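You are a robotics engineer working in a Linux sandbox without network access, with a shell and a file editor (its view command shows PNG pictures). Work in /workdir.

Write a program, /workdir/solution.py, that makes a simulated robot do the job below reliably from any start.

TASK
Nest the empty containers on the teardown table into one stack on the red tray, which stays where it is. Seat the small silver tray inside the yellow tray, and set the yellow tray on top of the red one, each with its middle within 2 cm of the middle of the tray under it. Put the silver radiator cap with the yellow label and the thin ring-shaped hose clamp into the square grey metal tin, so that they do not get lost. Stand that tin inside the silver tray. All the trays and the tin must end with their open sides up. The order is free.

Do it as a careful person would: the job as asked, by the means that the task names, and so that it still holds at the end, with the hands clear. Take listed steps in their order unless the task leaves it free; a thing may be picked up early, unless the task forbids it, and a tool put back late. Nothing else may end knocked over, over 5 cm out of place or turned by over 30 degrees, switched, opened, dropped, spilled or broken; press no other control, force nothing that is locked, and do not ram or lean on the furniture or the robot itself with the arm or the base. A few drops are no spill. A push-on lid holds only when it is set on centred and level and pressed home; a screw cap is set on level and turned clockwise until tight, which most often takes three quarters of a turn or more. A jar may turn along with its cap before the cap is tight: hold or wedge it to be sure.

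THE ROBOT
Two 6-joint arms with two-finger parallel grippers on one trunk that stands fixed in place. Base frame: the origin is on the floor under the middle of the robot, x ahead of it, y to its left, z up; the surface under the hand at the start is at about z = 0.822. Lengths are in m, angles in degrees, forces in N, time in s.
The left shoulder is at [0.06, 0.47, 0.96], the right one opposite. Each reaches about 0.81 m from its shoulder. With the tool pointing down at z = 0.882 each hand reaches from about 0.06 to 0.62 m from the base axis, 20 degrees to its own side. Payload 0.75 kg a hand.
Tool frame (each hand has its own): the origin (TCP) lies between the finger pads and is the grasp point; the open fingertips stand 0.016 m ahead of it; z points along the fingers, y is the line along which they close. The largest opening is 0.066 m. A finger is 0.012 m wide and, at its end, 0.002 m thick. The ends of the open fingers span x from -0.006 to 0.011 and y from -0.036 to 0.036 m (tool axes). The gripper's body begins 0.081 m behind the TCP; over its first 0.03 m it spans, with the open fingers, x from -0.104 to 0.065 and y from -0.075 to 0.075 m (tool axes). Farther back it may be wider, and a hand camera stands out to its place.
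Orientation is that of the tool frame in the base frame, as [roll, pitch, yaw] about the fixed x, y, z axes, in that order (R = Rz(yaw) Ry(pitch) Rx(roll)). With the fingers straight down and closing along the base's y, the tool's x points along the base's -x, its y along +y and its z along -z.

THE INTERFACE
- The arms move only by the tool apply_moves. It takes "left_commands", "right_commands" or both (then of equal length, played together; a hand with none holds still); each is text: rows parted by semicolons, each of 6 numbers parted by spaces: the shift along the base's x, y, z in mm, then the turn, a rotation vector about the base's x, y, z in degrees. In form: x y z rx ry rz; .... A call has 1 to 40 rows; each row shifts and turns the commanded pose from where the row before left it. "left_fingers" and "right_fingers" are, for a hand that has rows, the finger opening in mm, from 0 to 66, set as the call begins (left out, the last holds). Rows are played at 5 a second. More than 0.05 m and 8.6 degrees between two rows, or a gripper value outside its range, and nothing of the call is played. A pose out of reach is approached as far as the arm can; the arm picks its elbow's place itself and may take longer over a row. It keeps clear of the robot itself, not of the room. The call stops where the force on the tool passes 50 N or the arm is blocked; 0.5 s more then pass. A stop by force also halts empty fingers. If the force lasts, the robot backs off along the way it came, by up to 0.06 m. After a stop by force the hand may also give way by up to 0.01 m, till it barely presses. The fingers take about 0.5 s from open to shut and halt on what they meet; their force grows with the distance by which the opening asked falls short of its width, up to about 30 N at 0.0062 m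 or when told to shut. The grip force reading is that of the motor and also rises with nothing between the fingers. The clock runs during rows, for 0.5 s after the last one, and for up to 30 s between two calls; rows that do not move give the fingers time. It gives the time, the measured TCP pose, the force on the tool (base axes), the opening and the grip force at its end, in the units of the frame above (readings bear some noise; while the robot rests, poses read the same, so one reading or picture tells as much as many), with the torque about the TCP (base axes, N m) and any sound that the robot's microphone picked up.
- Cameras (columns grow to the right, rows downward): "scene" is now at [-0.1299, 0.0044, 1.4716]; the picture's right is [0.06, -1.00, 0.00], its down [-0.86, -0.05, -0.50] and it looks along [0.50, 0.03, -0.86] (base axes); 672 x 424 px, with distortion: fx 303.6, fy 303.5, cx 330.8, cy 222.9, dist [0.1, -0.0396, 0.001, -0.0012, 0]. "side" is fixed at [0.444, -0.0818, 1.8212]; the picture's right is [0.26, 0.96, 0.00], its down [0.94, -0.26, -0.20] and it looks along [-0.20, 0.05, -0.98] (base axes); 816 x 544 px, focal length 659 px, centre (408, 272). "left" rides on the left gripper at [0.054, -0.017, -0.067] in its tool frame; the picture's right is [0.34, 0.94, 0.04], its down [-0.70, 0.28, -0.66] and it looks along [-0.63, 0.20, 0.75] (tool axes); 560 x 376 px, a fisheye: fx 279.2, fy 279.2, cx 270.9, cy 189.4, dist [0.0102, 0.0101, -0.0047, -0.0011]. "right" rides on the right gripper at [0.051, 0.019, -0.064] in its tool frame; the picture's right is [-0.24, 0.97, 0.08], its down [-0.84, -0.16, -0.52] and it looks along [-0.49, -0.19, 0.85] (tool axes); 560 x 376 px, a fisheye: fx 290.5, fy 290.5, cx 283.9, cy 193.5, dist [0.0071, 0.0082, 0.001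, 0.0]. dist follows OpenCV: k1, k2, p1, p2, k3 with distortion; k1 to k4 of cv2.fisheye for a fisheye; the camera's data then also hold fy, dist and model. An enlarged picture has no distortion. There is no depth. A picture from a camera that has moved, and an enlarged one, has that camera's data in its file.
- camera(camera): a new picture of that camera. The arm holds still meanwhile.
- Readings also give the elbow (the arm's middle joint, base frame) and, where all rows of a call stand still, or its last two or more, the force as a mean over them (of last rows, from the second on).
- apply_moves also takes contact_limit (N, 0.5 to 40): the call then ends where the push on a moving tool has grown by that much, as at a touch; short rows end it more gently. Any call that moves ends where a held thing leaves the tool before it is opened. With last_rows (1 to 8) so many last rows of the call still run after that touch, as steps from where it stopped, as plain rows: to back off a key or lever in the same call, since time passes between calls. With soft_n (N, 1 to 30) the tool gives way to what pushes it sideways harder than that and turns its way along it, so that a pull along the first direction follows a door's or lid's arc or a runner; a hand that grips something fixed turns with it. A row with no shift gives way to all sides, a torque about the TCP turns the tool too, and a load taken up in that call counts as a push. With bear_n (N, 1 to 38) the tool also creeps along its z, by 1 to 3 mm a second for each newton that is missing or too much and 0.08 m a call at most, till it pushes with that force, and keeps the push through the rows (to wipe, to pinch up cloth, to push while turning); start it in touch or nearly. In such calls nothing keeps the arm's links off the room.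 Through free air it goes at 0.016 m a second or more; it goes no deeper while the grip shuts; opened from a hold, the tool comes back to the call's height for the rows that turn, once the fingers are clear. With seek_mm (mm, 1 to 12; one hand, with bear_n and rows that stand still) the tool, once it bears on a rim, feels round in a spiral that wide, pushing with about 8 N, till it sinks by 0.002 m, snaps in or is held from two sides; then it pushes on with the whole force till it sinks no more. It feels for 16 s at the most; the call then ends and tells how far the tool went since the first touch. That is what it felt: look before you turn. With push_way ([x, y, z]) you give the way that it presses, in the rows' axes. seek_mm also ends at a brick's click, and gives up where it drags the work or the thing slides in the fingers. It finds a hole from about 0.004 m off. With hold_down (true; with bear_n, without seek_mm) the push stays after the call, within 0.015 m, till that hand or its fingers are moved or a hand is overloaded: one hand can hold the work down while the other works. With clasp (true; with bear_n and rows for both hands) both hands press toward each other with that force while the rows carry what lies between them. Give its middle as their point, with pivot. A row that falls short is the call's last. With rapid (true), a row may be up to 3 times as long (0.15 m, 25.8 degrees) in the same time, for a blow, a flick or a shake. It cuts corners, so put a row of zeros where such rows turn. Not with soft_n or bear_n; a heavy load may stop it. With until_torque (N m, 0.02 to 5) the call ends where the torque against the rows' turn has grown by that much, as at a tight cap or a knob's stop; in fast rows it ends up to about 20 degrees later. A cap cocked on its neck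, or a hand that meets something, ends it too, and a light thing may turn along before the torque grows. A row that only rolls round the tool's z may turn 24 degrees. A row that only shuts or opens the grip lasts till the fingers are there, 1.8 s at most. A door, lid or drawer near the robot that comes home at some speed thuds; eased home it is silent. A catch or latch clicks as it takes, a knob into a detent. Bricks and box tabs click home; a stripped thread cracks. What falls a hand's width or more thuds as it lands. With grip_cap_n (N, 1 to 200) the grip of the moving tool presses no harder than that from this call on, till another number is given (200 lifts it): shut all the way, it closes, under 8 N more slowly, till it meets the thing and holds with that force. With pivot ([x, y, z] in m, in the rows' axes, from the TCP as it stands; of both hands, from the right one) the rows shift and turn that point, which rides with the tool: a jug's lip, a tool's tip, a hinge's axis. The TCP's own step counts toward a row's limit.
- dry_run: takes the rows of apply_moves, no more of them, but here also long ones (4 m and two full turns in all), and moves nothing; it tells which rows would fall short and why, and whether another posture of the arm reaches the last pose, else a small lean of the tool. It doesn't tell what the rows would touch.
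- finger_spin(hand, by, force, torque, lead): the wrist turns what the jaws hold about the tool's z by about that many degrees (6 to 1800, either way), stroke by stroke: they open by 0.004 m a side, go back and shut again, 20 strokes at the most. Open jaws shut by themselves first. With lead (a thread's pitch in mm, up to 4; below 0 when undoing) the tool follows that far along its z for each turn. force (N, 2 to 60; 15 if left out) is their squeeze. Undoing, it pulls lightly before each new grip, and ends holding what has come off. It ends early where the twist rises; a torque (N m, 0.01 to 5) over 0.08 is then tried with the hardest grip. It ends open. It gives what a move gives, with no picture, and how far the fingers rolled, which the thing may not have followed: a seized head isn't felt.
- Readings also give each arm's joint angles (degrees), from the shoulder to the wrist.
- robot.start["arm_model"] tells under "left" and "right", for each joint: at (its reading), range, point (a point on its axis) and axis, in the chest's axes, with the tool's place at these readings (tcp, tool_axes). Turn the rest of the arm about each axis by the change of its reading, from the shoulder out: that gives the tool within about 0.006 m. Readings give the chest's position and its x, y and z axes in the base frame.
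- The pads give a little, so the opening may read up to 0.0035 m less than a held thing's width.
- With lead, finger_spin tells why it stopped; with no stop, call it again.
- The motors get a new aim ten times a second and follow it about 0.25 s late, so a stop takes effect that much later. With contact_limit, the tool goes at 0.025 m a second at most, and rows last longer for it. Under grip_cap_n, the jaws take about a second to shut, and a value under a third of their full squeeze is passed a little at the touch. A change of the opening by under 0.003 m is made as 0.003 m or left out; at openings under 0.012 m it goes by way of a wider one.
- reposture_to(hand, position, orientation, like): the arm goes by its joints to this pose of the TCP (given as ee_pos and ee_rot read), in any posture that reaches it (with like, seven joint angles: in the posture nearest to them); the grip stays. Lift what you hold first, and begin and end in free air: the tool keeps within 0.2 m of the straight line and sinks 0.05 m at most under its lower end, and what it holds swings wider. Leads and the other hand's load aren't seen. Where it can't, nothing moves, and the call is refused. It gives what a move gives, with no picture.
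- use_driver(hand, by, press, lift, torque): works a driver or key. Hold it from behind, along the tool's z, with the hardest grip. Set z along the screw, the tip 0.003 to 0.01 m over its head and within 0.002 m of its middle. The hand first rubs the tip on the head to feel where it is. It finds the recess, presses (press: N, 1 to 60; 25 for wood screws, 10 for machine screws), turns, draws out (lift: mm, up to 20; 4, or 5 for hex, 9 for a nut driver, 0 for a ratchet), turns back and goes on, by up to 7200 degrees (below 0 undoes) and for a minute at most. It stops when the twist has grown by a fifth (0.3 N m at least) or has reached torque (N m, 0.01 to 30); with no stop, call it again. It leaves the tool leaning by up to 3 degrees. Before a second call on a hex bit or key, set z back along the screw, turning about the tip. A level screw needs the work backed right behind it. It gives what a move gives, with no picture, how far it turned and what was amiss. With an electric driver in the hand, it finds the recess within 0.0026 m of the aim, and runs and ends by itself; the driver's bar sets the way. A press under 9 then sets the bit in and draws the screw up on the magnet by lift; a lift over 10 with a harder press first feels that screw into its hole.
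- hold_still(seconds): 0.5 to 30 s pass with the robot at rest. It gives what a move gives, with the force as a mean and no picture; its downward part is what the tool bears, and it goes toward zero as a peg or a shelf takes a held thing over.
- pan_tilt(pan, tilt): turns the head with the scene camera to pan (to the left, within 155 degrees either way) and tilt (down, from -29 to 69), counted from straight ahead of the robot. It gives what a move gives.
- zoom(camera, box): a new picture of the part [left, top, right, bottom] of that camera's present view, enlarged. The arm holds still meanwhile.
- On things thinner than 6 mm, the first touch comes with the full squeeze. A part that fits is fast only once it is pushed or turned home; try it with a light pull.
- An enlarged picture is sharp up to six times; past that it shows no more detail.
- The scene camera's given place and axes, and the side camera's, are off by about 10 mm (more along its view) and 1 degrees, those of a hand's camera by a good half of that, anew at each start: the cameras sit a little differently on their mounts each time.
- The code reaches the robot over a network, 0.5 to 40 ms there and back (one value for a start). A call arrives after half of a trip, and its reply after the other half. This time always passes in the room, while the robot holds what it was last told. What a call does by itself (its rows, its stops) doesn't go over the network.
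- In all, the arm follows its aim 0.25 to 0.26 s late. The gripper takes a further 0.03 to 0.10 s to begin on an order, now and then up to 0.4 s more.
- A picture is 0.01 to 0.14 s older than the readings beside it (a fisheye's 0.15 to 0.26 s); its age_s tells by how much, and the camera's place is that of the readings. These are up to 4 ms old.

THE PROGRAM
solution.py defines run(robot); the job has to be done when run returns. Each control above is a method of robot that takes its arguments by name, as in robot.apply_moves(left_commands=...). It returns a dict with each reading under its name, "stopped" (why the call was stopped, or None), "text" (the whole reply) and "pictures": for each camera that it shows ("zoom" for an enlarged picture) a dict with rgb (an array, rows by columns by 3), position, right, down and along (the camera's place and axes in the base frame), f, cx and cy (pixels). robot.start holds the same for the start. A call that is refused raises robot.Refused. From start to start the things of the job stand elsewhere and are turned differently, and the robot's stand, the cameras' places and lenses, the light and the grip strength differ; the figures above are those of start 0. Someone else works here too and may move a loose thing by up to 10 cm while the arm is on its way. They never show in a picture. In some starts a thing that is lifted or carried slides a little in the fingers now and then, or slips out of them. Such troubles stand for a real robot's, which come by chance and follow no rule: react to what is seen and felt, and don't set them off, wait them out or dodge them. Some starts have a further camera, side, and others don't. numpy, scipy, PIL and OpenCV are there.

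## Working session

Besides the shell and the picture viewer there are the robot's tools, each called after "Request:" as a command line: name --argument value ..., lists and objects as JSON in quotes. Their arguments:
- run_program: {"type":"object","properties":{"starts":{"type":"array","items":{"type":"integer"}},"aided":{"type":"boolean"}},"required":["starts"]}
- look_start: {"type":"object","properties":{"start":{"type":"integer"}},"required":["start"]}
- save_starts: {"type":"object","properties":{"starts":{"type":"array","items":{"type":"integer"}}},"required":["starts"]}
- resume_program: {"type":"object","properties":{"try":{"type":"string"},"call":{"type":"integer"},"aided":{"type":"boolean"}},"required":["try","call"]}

Start 0 reads:
time: 0.0
left_ee_pos: [0.2804, 0.0749, 1.0768]
left_ee_rot: [179.3, -0.4, 179.9]
left_force: [-0.3, 0.1, -0.8]
left_ft_torque: [-0.05, -0.03, -0.01]
left_opening: 0.0659
left_grip_force: 0.1
left_joint angles: [60.9, 20.5, 0.0, 58.7, 0.0, 101.7, 60.7]
left_elbow: [0.138, 0.3299, 1.22]
right_ee_pos: [0.3038, -0.1827, 1.1155]
right_ee_rot: [-179.6, -0.3, -180.0]
right_force: [0.3, 0.2, -0.3]
right_ft_torque: [-0.01, -0.01, 0.0]
right_opening: 0.0659
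right_grip_force: 0.1
right_joint angles: [49.7, 4.9, 0.0, 73.2, 0.0, 102.4, 49.6]
right_elbow: [0.115, -0.4048, 1.2542]
chest position: [-0.0001, 0.0001, 0.9599]
chest axes: [[1.0, 0.0, 0.0], [0.0, 1.0, 0.0], [0.0, 0.0, 1.0]]
head pan, tilt: [3.2, 59.9]
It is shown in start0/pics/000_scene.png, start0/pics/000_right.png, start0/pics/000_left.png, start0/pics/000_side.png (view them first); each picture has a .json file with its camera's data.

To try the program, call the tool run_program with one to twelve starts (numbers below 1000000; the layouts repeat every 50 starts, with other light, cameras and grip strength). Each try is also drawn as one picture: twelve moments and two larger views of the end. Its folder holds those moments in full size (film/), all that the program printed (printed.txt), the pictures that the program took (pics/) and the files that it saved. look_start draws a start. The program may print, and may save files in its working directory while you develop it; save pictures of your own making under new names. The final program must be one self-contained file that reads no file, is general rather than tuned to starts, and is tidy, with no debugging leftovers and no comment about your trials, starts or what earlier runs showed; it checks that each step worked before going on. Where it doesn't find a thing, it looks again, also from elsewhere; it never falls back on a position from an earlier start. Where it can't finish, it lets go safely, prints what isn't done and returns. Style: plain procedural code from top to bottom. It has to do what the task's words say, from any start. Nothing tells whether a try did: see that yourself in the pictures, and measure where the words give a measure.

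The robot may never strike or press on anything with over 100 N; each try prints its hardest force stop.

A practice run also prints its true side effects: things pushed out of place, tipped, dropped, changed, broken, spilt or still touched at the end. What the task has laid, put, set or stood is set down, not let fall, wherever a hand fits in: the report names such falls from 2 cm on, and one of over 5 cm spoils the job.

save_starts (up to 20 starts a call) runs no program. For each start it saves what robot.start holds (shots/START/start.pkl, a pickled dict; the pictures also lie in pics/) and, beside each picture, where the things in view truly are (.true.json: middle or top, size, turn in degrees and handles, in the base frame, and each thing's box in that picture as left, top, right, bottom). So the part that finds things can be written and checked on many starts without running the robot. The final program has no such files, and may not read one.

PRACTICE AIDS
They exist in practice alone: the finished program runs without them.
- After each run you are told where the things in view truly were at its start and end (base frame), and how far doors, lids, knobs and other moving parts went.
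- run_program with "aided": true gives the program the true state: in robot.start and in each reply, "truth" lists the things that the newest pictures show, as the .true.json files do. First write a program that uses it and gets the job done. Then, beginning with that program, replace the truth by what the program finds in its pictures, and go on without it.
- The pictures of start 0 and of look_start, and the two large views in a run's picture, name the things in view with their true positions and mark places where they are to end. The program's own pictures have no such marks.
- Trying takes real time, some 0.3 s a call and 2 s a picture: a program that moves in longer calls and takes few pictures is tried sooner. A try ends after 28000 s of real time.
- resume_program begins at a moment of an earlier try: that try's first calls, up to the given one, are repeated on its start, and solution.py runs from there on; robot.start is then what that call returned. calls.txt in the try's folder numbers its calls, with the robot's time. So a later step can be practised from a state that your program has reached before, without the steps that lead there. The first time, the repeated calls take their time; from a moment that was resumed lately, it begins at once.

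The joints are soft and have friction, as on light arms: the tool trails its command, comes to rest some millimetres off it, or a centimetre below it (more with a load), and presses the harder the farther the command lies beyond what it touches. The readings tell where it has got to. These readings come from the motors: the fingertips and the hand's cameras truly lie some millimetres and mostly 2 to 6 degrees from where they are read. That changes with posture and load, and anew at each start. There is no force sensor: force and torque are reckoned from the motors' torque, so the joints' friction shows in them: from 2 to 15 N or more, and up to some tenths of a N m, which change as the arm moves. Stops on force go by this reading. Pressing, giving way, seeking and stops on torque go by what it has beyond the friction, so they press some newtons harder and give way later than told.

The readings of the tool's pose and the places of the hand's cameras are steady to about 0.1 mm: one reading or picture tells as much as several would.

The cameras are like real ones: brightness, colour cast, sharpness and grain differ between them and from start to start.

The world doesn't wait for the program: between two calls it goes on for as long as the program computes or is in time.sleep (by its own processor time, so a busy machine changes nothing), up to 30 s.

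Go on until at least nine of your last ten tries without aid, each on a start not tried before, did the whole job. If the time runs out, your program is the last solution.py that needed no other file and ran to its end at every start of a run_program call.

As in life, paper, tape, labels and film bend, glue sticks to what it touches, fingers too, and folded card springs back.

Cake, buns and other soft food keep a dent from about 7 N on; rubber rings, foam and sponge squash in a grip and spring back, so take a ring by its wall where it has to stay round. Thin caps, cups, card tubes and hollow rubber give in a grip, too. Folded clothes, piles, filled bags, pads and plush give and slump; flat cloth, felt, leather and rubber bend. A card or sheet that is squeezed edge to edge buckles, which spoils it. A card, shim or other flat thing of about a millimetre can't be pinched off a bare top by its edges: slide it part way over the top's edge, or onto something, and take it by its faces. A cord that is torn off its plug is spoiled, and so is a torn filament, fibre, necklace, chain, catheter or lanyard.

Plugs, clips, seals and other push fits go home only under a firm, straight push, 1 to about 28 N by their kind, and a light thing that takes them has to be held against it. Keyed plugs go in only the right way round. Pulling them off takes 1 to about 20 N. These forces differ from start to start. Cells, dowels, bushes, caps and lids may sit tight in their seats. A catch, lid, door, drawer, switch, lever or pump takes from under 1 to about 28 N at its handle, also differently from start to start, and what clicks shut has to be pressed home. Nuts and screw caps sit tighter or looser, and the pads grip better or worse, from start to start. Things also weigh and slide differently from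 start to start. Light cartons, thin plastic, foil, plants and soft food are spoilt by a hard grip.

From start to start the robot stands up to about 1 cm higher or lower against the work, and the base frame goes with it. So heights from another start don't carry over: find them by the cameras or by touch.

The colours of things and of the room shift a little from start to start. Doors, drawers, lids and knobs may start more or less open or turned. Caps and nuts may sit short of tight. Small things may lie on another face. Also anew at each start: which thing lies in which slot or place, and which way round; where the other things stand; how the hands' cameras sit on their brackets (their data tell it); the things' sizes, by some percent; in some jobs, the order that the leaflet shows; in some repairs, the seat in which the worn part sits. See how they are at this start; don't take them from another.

```bash
cd /workdir && ls -laR . | head -50 && for f in start0/pics/*.json; do echo $f; cat $f; echo; done; nproc; python3 -c "import cv2, scipy, numpy; print(cv2.__version__, scipy.__version__, numpy.__version__)"
```

```text
.:
total 16
drwxr-xr-x  4 agent agent 4096 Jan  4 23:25 .
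drwxr-xr-x 22 root  root  4096 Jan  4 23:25 ..
drwxr-xr-x  2 agent agent 4096 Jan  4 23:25 pics
drwxr-xr-x  3 agent agent 4096 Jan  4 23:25 start0

./pics:
total 8
drwxr-xr-x 2 agent agent 4096 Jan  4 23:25 .
drwxr-xr-x 4 agent agent 4096 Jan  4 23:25 ..

./start0:
total 12
drwxr-xr-x 3 agent agent 4096 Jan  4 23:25 .
drwxr-xr-x 4 agent agent 4096 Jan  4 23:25 ..
drwxr-xr-x 2 agent agent 4096 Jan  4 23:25 pics

./start0/pics:
total 1672
drwxr-xr-x 2 agent agent   4096 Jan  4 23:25 .
drwxr-xr-x 3 agent agent   4096 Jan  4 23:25 ..
-rw-r--r-- 1 agent agent    276 Jan  1  1970 000_left.json
-rw-r--r-- 1 agent agent 307095 Jan  1  1970 000_left.png
-rw-r--r-- 1 agent agent    269 Jan  1  1970 000_right.json
-rw-r--r-- 1 agent agent 308577 Jan  1  1970 000_right.png
-rw-r--r-- 1 agent agent    272 Jan  1  1970 000_scene.json
-rw-r--r-- 1 agent agent 460279 Jan  1  1970 000_scene.png
-rw-r--r-- 1 agent agent    197 Jan  1  1970 000_side.json
-rw-r--r-- 1 agent agent 603435 Jan  1  1970 000_side.png
start0/pics/000_left.json
{"position": [0.2264, 0.0568, 1.1445], "right": [-0.3422, 0.9393, -0.0258], "down": [0.7005, 0.2734, 0.6593], "along": [0.6263, 0.2076, -0.7515], "f": 279.2, "cx": 270.9, "cy": 189.4, "fy": 279.2, "dist": [0.0102, 0.0101, -0.0047, -0.0011], "model": "fisheye", "age_s": 0.226}
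start0/pics/000_right.json
{"position": [0.2534, -0.1623, 1.1795], "right": [0.2393, 0.9666, -0.0915], "down": [0.838, -0.158, 0.5224], "along": [0.4904, -0.2017, -0.8478], "f": 290.5, "cx": 283.9, "cy": 193.5, "fy": 290.5, "dist": [0.0071, 0.0082, 0.001, 0.0], "model": "fisheye", "age_s": 0.21}
start0/pics/000_scene.json
{"position": [-0.1299, 0.0044, 1.4716], "right": [0.0558, -0.9984, 0.0], "down": [-0.8637, -0.0482, -0.5017], "along": [0.5009, 0.028, -0.865], "f": 303.6, "cx": 330.8, "cy": 222.9, "fy": 303.5, "dist": [0.1, -0.0396, 0.001, -0.0012, 0], "model": "radial", "age_s": 0.025}
start0/pics/000_side.json
{"position": [0.444, -0.0818, 1.8212], "right": [0.2648, 0.9643, 0.0], "down": [0.9443, -0.2593, -0.2026], "along": [-0.1953, 0.0536, -0.9793], "f": 659.1, "cx": 408.0, "cy": 272.0, "age_s": 0.086}
2
4.12.0 1.16.1 2.3.5
```

View /workdir/start0/pics/000_scene.png

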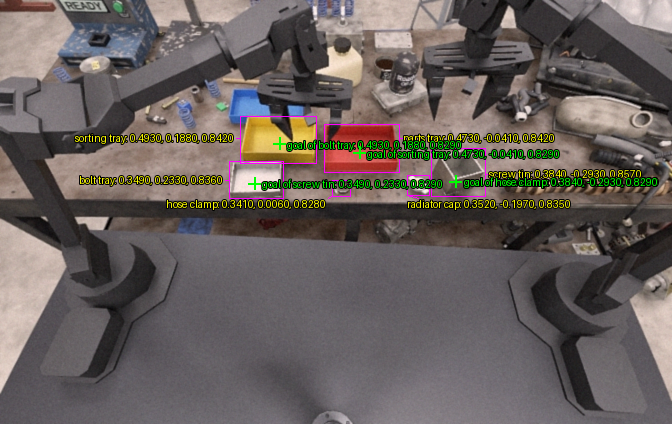

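View /workdir/start0/pics/000_side.png

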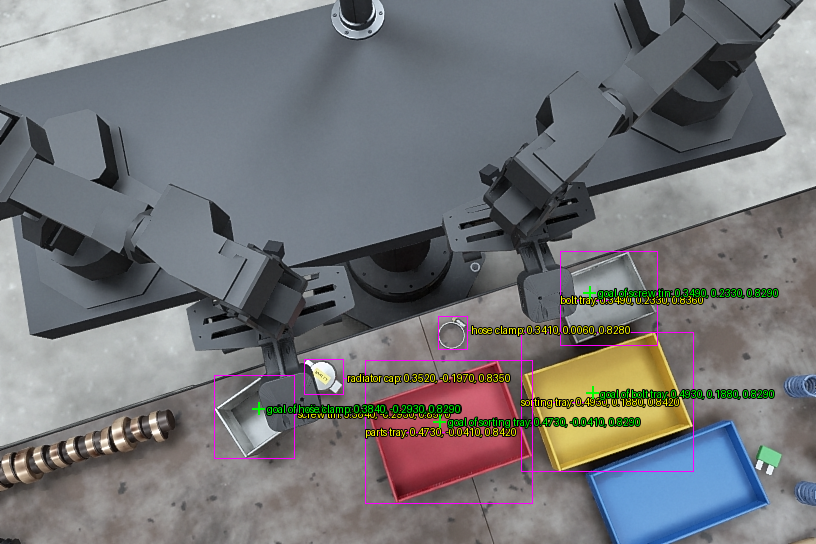

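View /workdir/start0/pics/000_left.png

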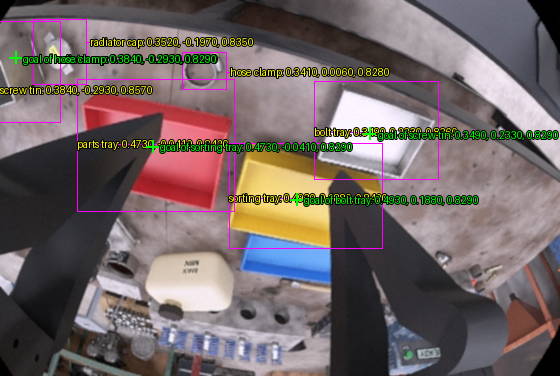

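View /workdir/start0/pics/000_right.png

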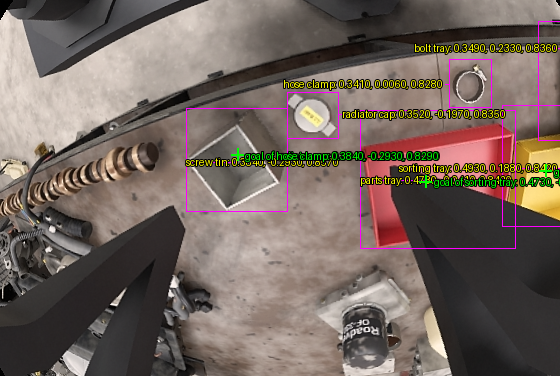

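Request:
save_starts --starts '[0,1,2,3,4,5,6,7,8,9,10,11,12,13,14,15,16,17,18,19]'

```text
shots/0: start.pkl, pics/000_scene.true.json, pics/000_right.true.json, pics/000_left.true.json, pics/000_side.true.json
shots/1: start.pkl, pics/000_scene.true.json, pics/000_right.true.json, pics/000_left.true.json, pics/000_side.true.json
shots/2: start.pkl, pics/000_scene.true.json, pics/000_right.true.json, pics/000_left.true.json, pics/000_side.true.json
shots/3: start.pkl, pics/000_scene.true.json, pics/000_right.true.json, pics/000_left.true.json, pics/000_side.true.json
shots/4: start.pkl, pics/000_scene.true.json, pics/000_right.true.json, pics/000_left.true.json, pics/000_side.true.json
shots/5: start.pkl, pics/000_scene.true.json, pics/000_right.true.json, pics/000_left.true.json, pics/000_side.true.json
shots/6: start.pkl, pics/000_scene.true.json, pics/000_right.true.json, pics/000_left.true.json, pics/000_side.true.json
shots/7: start.pkl, pics/000_scene.true.json, pics/000_right.true.json, pics/000_left.true.json, pics/000_side.true.json
shots/8: start.pkl, pics/000_scene.true.json, pics/000_right.true.json, pics/000_left.true.json, pics/000_side.true.json
shots/9: start.pkl, pics/000_scene.true.json, pics/000_right.true.json, pics/000_left.true.json, pics/000_side.true.json
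shots/10: start.pkl, pics/000_scene.true.json, pics/000_right.true.json, pics/000_left.true.json, pics/000_side.true.json
shots/11: start.pkl, pics/000_scene.true.json, pics/000_right.true.json, pics/000_left.true.json, pics/000_side.true.json
shots/12: start.pkl, pics/000_scene.true.json, pics/000_right.true.json, pics/000_left.true.json, pics/000_side.true.json
shots/13: start.pkl, pics/000_scene.true.json, pics/000_right.true.json, pics/000_left.true.json, pics/000_side.true.json
shots/14: start.pkl, pics/000_scene.true.json, pics/000_right.true.json, pics/000_left.true.json, pics/000_side.true.json
shots/15: start.pkl, pics/000_scene.true.json, pics/000_right.true.json, pics/000_left.true.json, pics/000_side.true.json
shots/16: start.pkl, pics/000_scene.true.json, pics/000_right.true.json, pics/000_left.true.json, pics/000_side.true.json
shots/17: start.pkl, pics/000_scene.true.json, pics/000_right.true.json, pics/000_left.true.json, pics/000_side.true.json
shots/18: start.pkl, pics/000_scene.true.json, pics/000_right.true.json, pics/000_left.true.json, pics/000_side.true.json
shots/19: start.pkl, pics/000_scene.true.json, pics/000_right.true.json, pics/000_left.true.json, pics/000_side.true.json
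```

```bash
cd /workdir && ls shots/0 shots/0/pics; cat shots/0/pics/000_scene.true.json; echo; python3 -c "
import pickle
d=pickle.load(open('shots/0/start.pkl','rb'))
for k,v in d.items():
    if k=='pictures':
        for c,p in v.items():
            print(c,{a:(b if a!='rgb' else (b.shape,b.dtype)) for a,b in p.items()})
    else: print(k,repr(v))
"; pip list 2>/dev/null; free -g
```

```text
shots/0:
pics
start.pkl

shots/0/pics:
000_left.json
000_left.png
000_left.true.json
000_right.json
000_right.png
000_right.true.json
000_scene.json
000_scene.png
000_scene.true.json
000_side.json
000_side.png
000_side.true.json
{"time_s": 0.0, "things": [{"name": "bolt tray", "centre": [0.349, 0.233, 0.836], "size": [0.13, 0.1, 0.028], "yaw": -84.0, "tilt": 0, "foot_top_z": [0.822, 0.85], "box": [229, 161, 283, 198]}, {"name": "sorting tray", "centre": [0.493, 0.188, 0.842], "size": [0.2, 0.14, 0.04], "yaw": -87.0, "tilt": 0, "foot_top_z": [0.822, 0.862], "box": [240, 116, 316, 163]}, {"name": "parts tray", "centre": [0.473, -0.041, 0.842], "size": [0.2, 0.14, 0.04], "yaw": -87.0, "tilt": 0, "foot_top_z": [0.822, 0.862], "box": [324, 124, 399, 172]}, {"name": "radiator cap", "centre": [0.352, -0.197, 0.835], "size": [0.066, 0.045, 0.026], "yaw": -141.0, "tilt": 0, "foot_top_z": [0.822, 0.847], "box": [407, 175, 429, 195]}, {"name": "screw tin", "centre": [0.384, -0.293, 0.857], "size": [0.08, 0.08, 0.07], "yaw": -70.0, "tilt": 0, "foot_top_z": [0.822, 0.892], "box": [431, 148, 485, 196]}, {"name": "hose clamp", "centre": [0.341, 0.006, 0.828], "size": [0.047, 0.039, 0.012], "yaw": 126.0, "tilt": 0, "foot_top_z": [0.822, 0.834], "box": [332, 180, 350, 196]}]}
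stopped None
text 'time: 0.0\nleft_ee_pos: [0.2804, 0.0749, 1.0768]\nleft_ee_rot: [179.3, -0.4, 179.9]\nleft_force: [-0.3, 0.1, -0.8]\nleft_ft_torque: [-0.05, -0.03, -0.01]\nleft_opening: 0.0659\nleft_grip_force: 0.1\nleft_joint angles: [60.9, 20.5, 0.0, 58.7, 0.0, 101.7, 60.7]\nleft_elbow: [0.138, 0.3299, 1.22]\nright_ee_pos: [0.3038, -0.1827, 1.1155]\nright_ee_rot: [-179.6, -0.3, -180.0]\nright_force: [0.3, 0.2, -0.3]\nright_ft_torque: [-0.01, -0.01, 0.0]\nright_opening: 0.0659\nright_grip_force: 0.1\nright_joint angles: [49.7, 4.9, 0.0, 73.2, 0.0, 102.4, 49.6]\nright_elbow: [0.115, -0.4048, 1.2542]\nchest position: [-0.0001, 0.0001, 0.9599]\nchest axes: [[1.0, 0.0, 0.0], [0.0, 1.0, 0.0], [0.0, 0.0, 1.0]]\nhead pan, tilt: [3.2, 59.9]'
time 0.0
left_ee_pos [0.2804, 0.0749, 1.0768]
left_ee_rot [179.3, -0.4, 179.9]
left_force [-0.3, 0.1, -0.8]
left_ft_torque [-0.05, -0.03, -0.01]
left_opening 0.0659
left_grip_force 0.1
left_joint angles [60.9, 20.5, 0.0, 58.7, 0.0, 101.7, 60.7]
left_elbow [0.138, 0.3299, 1.22]
right_ee_pos [0.3038, -0.1827, 1.1155]
right_ee_rot [-179.6, -0.3, -180.0]
right_force [0.3, 0.2, -0.3]
right_ft_torque [-0.01, -0.01, 0.0]
right_opening 0.0659
right_grip_force 0.1
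right_joint angles [49.7, 4.9, 0.0, 73.2, 0.0, 102.4, 49.6]
right_elbow [0.115, -0.4048, 1.2542]
chest position [-0.0001, 0.0001, 0.9599]
chest axes [[1.0, 0.0, 0.0], [0.0, 1.0, 0.0], [0.0, 0.0, 1.0]]
head pan, tilt [3.2, 59.9]
scene {'position': array([-0.1299,  0.0044,  1.4716]), 'right': array([ 0.0558, -0.9984,  0.    ]), 'down': array([-0.8637, -0.0482, -0.5017]), 'along': array([ 0.5009,  0.028 , -0.865 ]), 'f': 303.6, 'cx': 330.8, 'cy': 222.9, 'fy': 303.5, 'dist': array([ 0.1   , -0.0396,  0.001 , -0.0012,  0.    ]), 'model': 'radial', 'age_s': 0.025, 'rgb': ((424, 672, 3), dtype('uint8'))}
right {'position': array([ 0.2534, -0.1623,  1.1795]), 'right': array([ 0.2393,  0.9666, -0.0915]), 'down': array([ 0.838 , -0.158 ,  0.5224]), 'along': array([ 0.4904, -0.2017, -0.8478]), 'f': 290.5, 'cx': 283.9, 'cy': 193.5, 'fy': 290.5, 'dist': array([0.0071, 0.0082, 0.001 , 0.    ]), 'model': 'fisheye', 'age_s': 0.21, 'rgb': ((376, 560, 3), dtype('uint8'))}
left {'position': array([0.2264, 0.0568, 1.1445]), 'right': array([-0.3422,  0.9393, -0.0258]), 'down': array([0.7005, 0.2734, 0.6593]), 'along': array([ 0.6263,  0.2076, -0.7515]), 'f': 279.2, 'cx': 270.9, 'cy': 189.4, 'fy': 279.2, 'dist': array([ 0.0102,  0.0101, -0.0047, -0.0011]), 'model': 'fisheye', 'age_s': 0.226, 'rgb': ((376, 560, 3), dtype('uint8'))}
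side {'position': array([ 0.444 , -0.0818,  1.8212]), 'right': array([0.2648, 0.9643, 0.    ]), 'down': array([ 0.9443, -0.2593, -0.2026]), 'along': array([-0.1953,  0.0536, -0.9793]), 'f': 659.1, 'cx': 408.0, 'cy': 272.0, 'age_s': 0.086, 'rgb': ((544, 816, 3), dtype('uint8'))}
arm_model {'left': {'at': [60.85, 20.47, 0.0, 58.71, 0.02, 101.67, 60.74], 'range': [[-175.0, 175.0], [-104.0, 70.0], [0.0, 0.0], [2.0, 178.0], [-175.0, 175.0], [-105.0, 126.0], [-175.0, 175.0]], 'point': [[0.06, 0.47, -0.048], [0.06, 0.47, 0.0], [0.06, 0.47, 0.0], [0.1383, 0.3297, 0.2602], [0.234, 0.1581, 0.2978], [0.2818, 0.0723, 0.3166], [0.281, 0.0736, 0.2118]], 'axis': [[0.0, 0.0, -1.0], [0.8734, 0.4871, 0.0], [0.0, 0.0, 0.0], [0.8734, 0.4871, 0.0], [-0.4784, 0.8578, -0.1877], [0.8734, 0.487, -0.0003], [0.0074, -0.0128, 0.9999]], 'slides': [False, False, False, False, False, False, False], 'tcp': [0.2804, 0.0749, 0.1168], 'tool_axes': [[-1.0, 0.0011, 0.0066], [0.0012, 0.9999, 0.0128], [-0.0066, 0.0128, -0.9999]]}, 'right': {'at': [49.7, 4.95, 0.0, 73.24, 0.01, 102.39, 49.62], 'range': [[-175.0, 175.0], [-104.0, 70.0], [0.0, 0.0], [2.0, 178.0], [-175.0, 175.0], [-105.0, 126.0], [-175.0, 175.0]], 'point': [[0.06, -0.47, -0.0481], [0.06, -0.47, 0.0], [0.06, -0.47, 0.0], [0.1151, -0.405, 0.2937], [0.2417, -0.2557, 0.3347], [0.3051, -0.1811, 0.3551], [0.3044, -0.1819, 0.2504]], 'axis': [[0.0, 0.0, 1.0], [-0.7626, 0.6469, 0.0], [0.0, 0.0, 0.0], [-0.7626, 0.6469, 0.0], [0.6332, 0.7465, 0.2046], [-0.7626, 0.6468, 0.0002], [-0.0068, -0.0077, -0.9999]], 'slides': [False, False, False, False, False, False, False], 'tcp': [0.3038, -0.1826, 0.1554], 'tool_axes': [[-1.0, -0.0006, 0.006], [-0.0006, 1.0, -0.0077], [-0.006, -0.0077, -1.0]]}}
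               total        used        free      shared  buff/cache   available
Mem:               3           0           3           0           0           3
Swap:              0           0           0
```

Request:
save_starts --starts '[20,21,22,23,24,25,26,27,28,29]'

```text
shots/20: start.pkl, pics/000_scene.true.json, pics/000_right.true.json, pics/000_left.true.json, pics/000_side.true.json
shots/21: start.pkl, pics/000_scene.true.json, pics/000_right.true.json, pics/000_left.true.json, pics/000_side.true.json
shots/22: start.pkl, pics/000_scene.true.json, pics/000_right.true.json, pics/000_left.true.json, pics/000_side.true.json
shots/23: start.pkl, pics/000_scene.true.json, pics/000_right.true.json, pics/000_left.true.json, pics/000_side.true.json
shots/24: start.pkl, pics/000_scene.true.json, pics/000_right.true.json, pics/000_left.true.json, pics/000_side.true.json
shots/25: start.pkl, pics/000_scene.true.json, pics/000_right.true.json, pics/000_left.true.json, pics/000_side.true.json
shots/26: start.pkl, pics/000_scene.true.json, pics/000_right.true.json, pics/000_left.true.json, pics/000_side.true.json
shots/27: start.pkl, pics/000_scene.true.json, pics/000_right.true.json, pics/000_left.true.json, pics/000_side.true.json
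shots/28: start.pkl, pics/000_scene.true.json, pics/000_right.true.json, pics/000_left.true.json, pics/000_side.true.json
shots/29: start.pkl, pics/000_scene.true.json, pics/000_right.true.json, pics/000_left.true.json, pics/000_side.true.json
```

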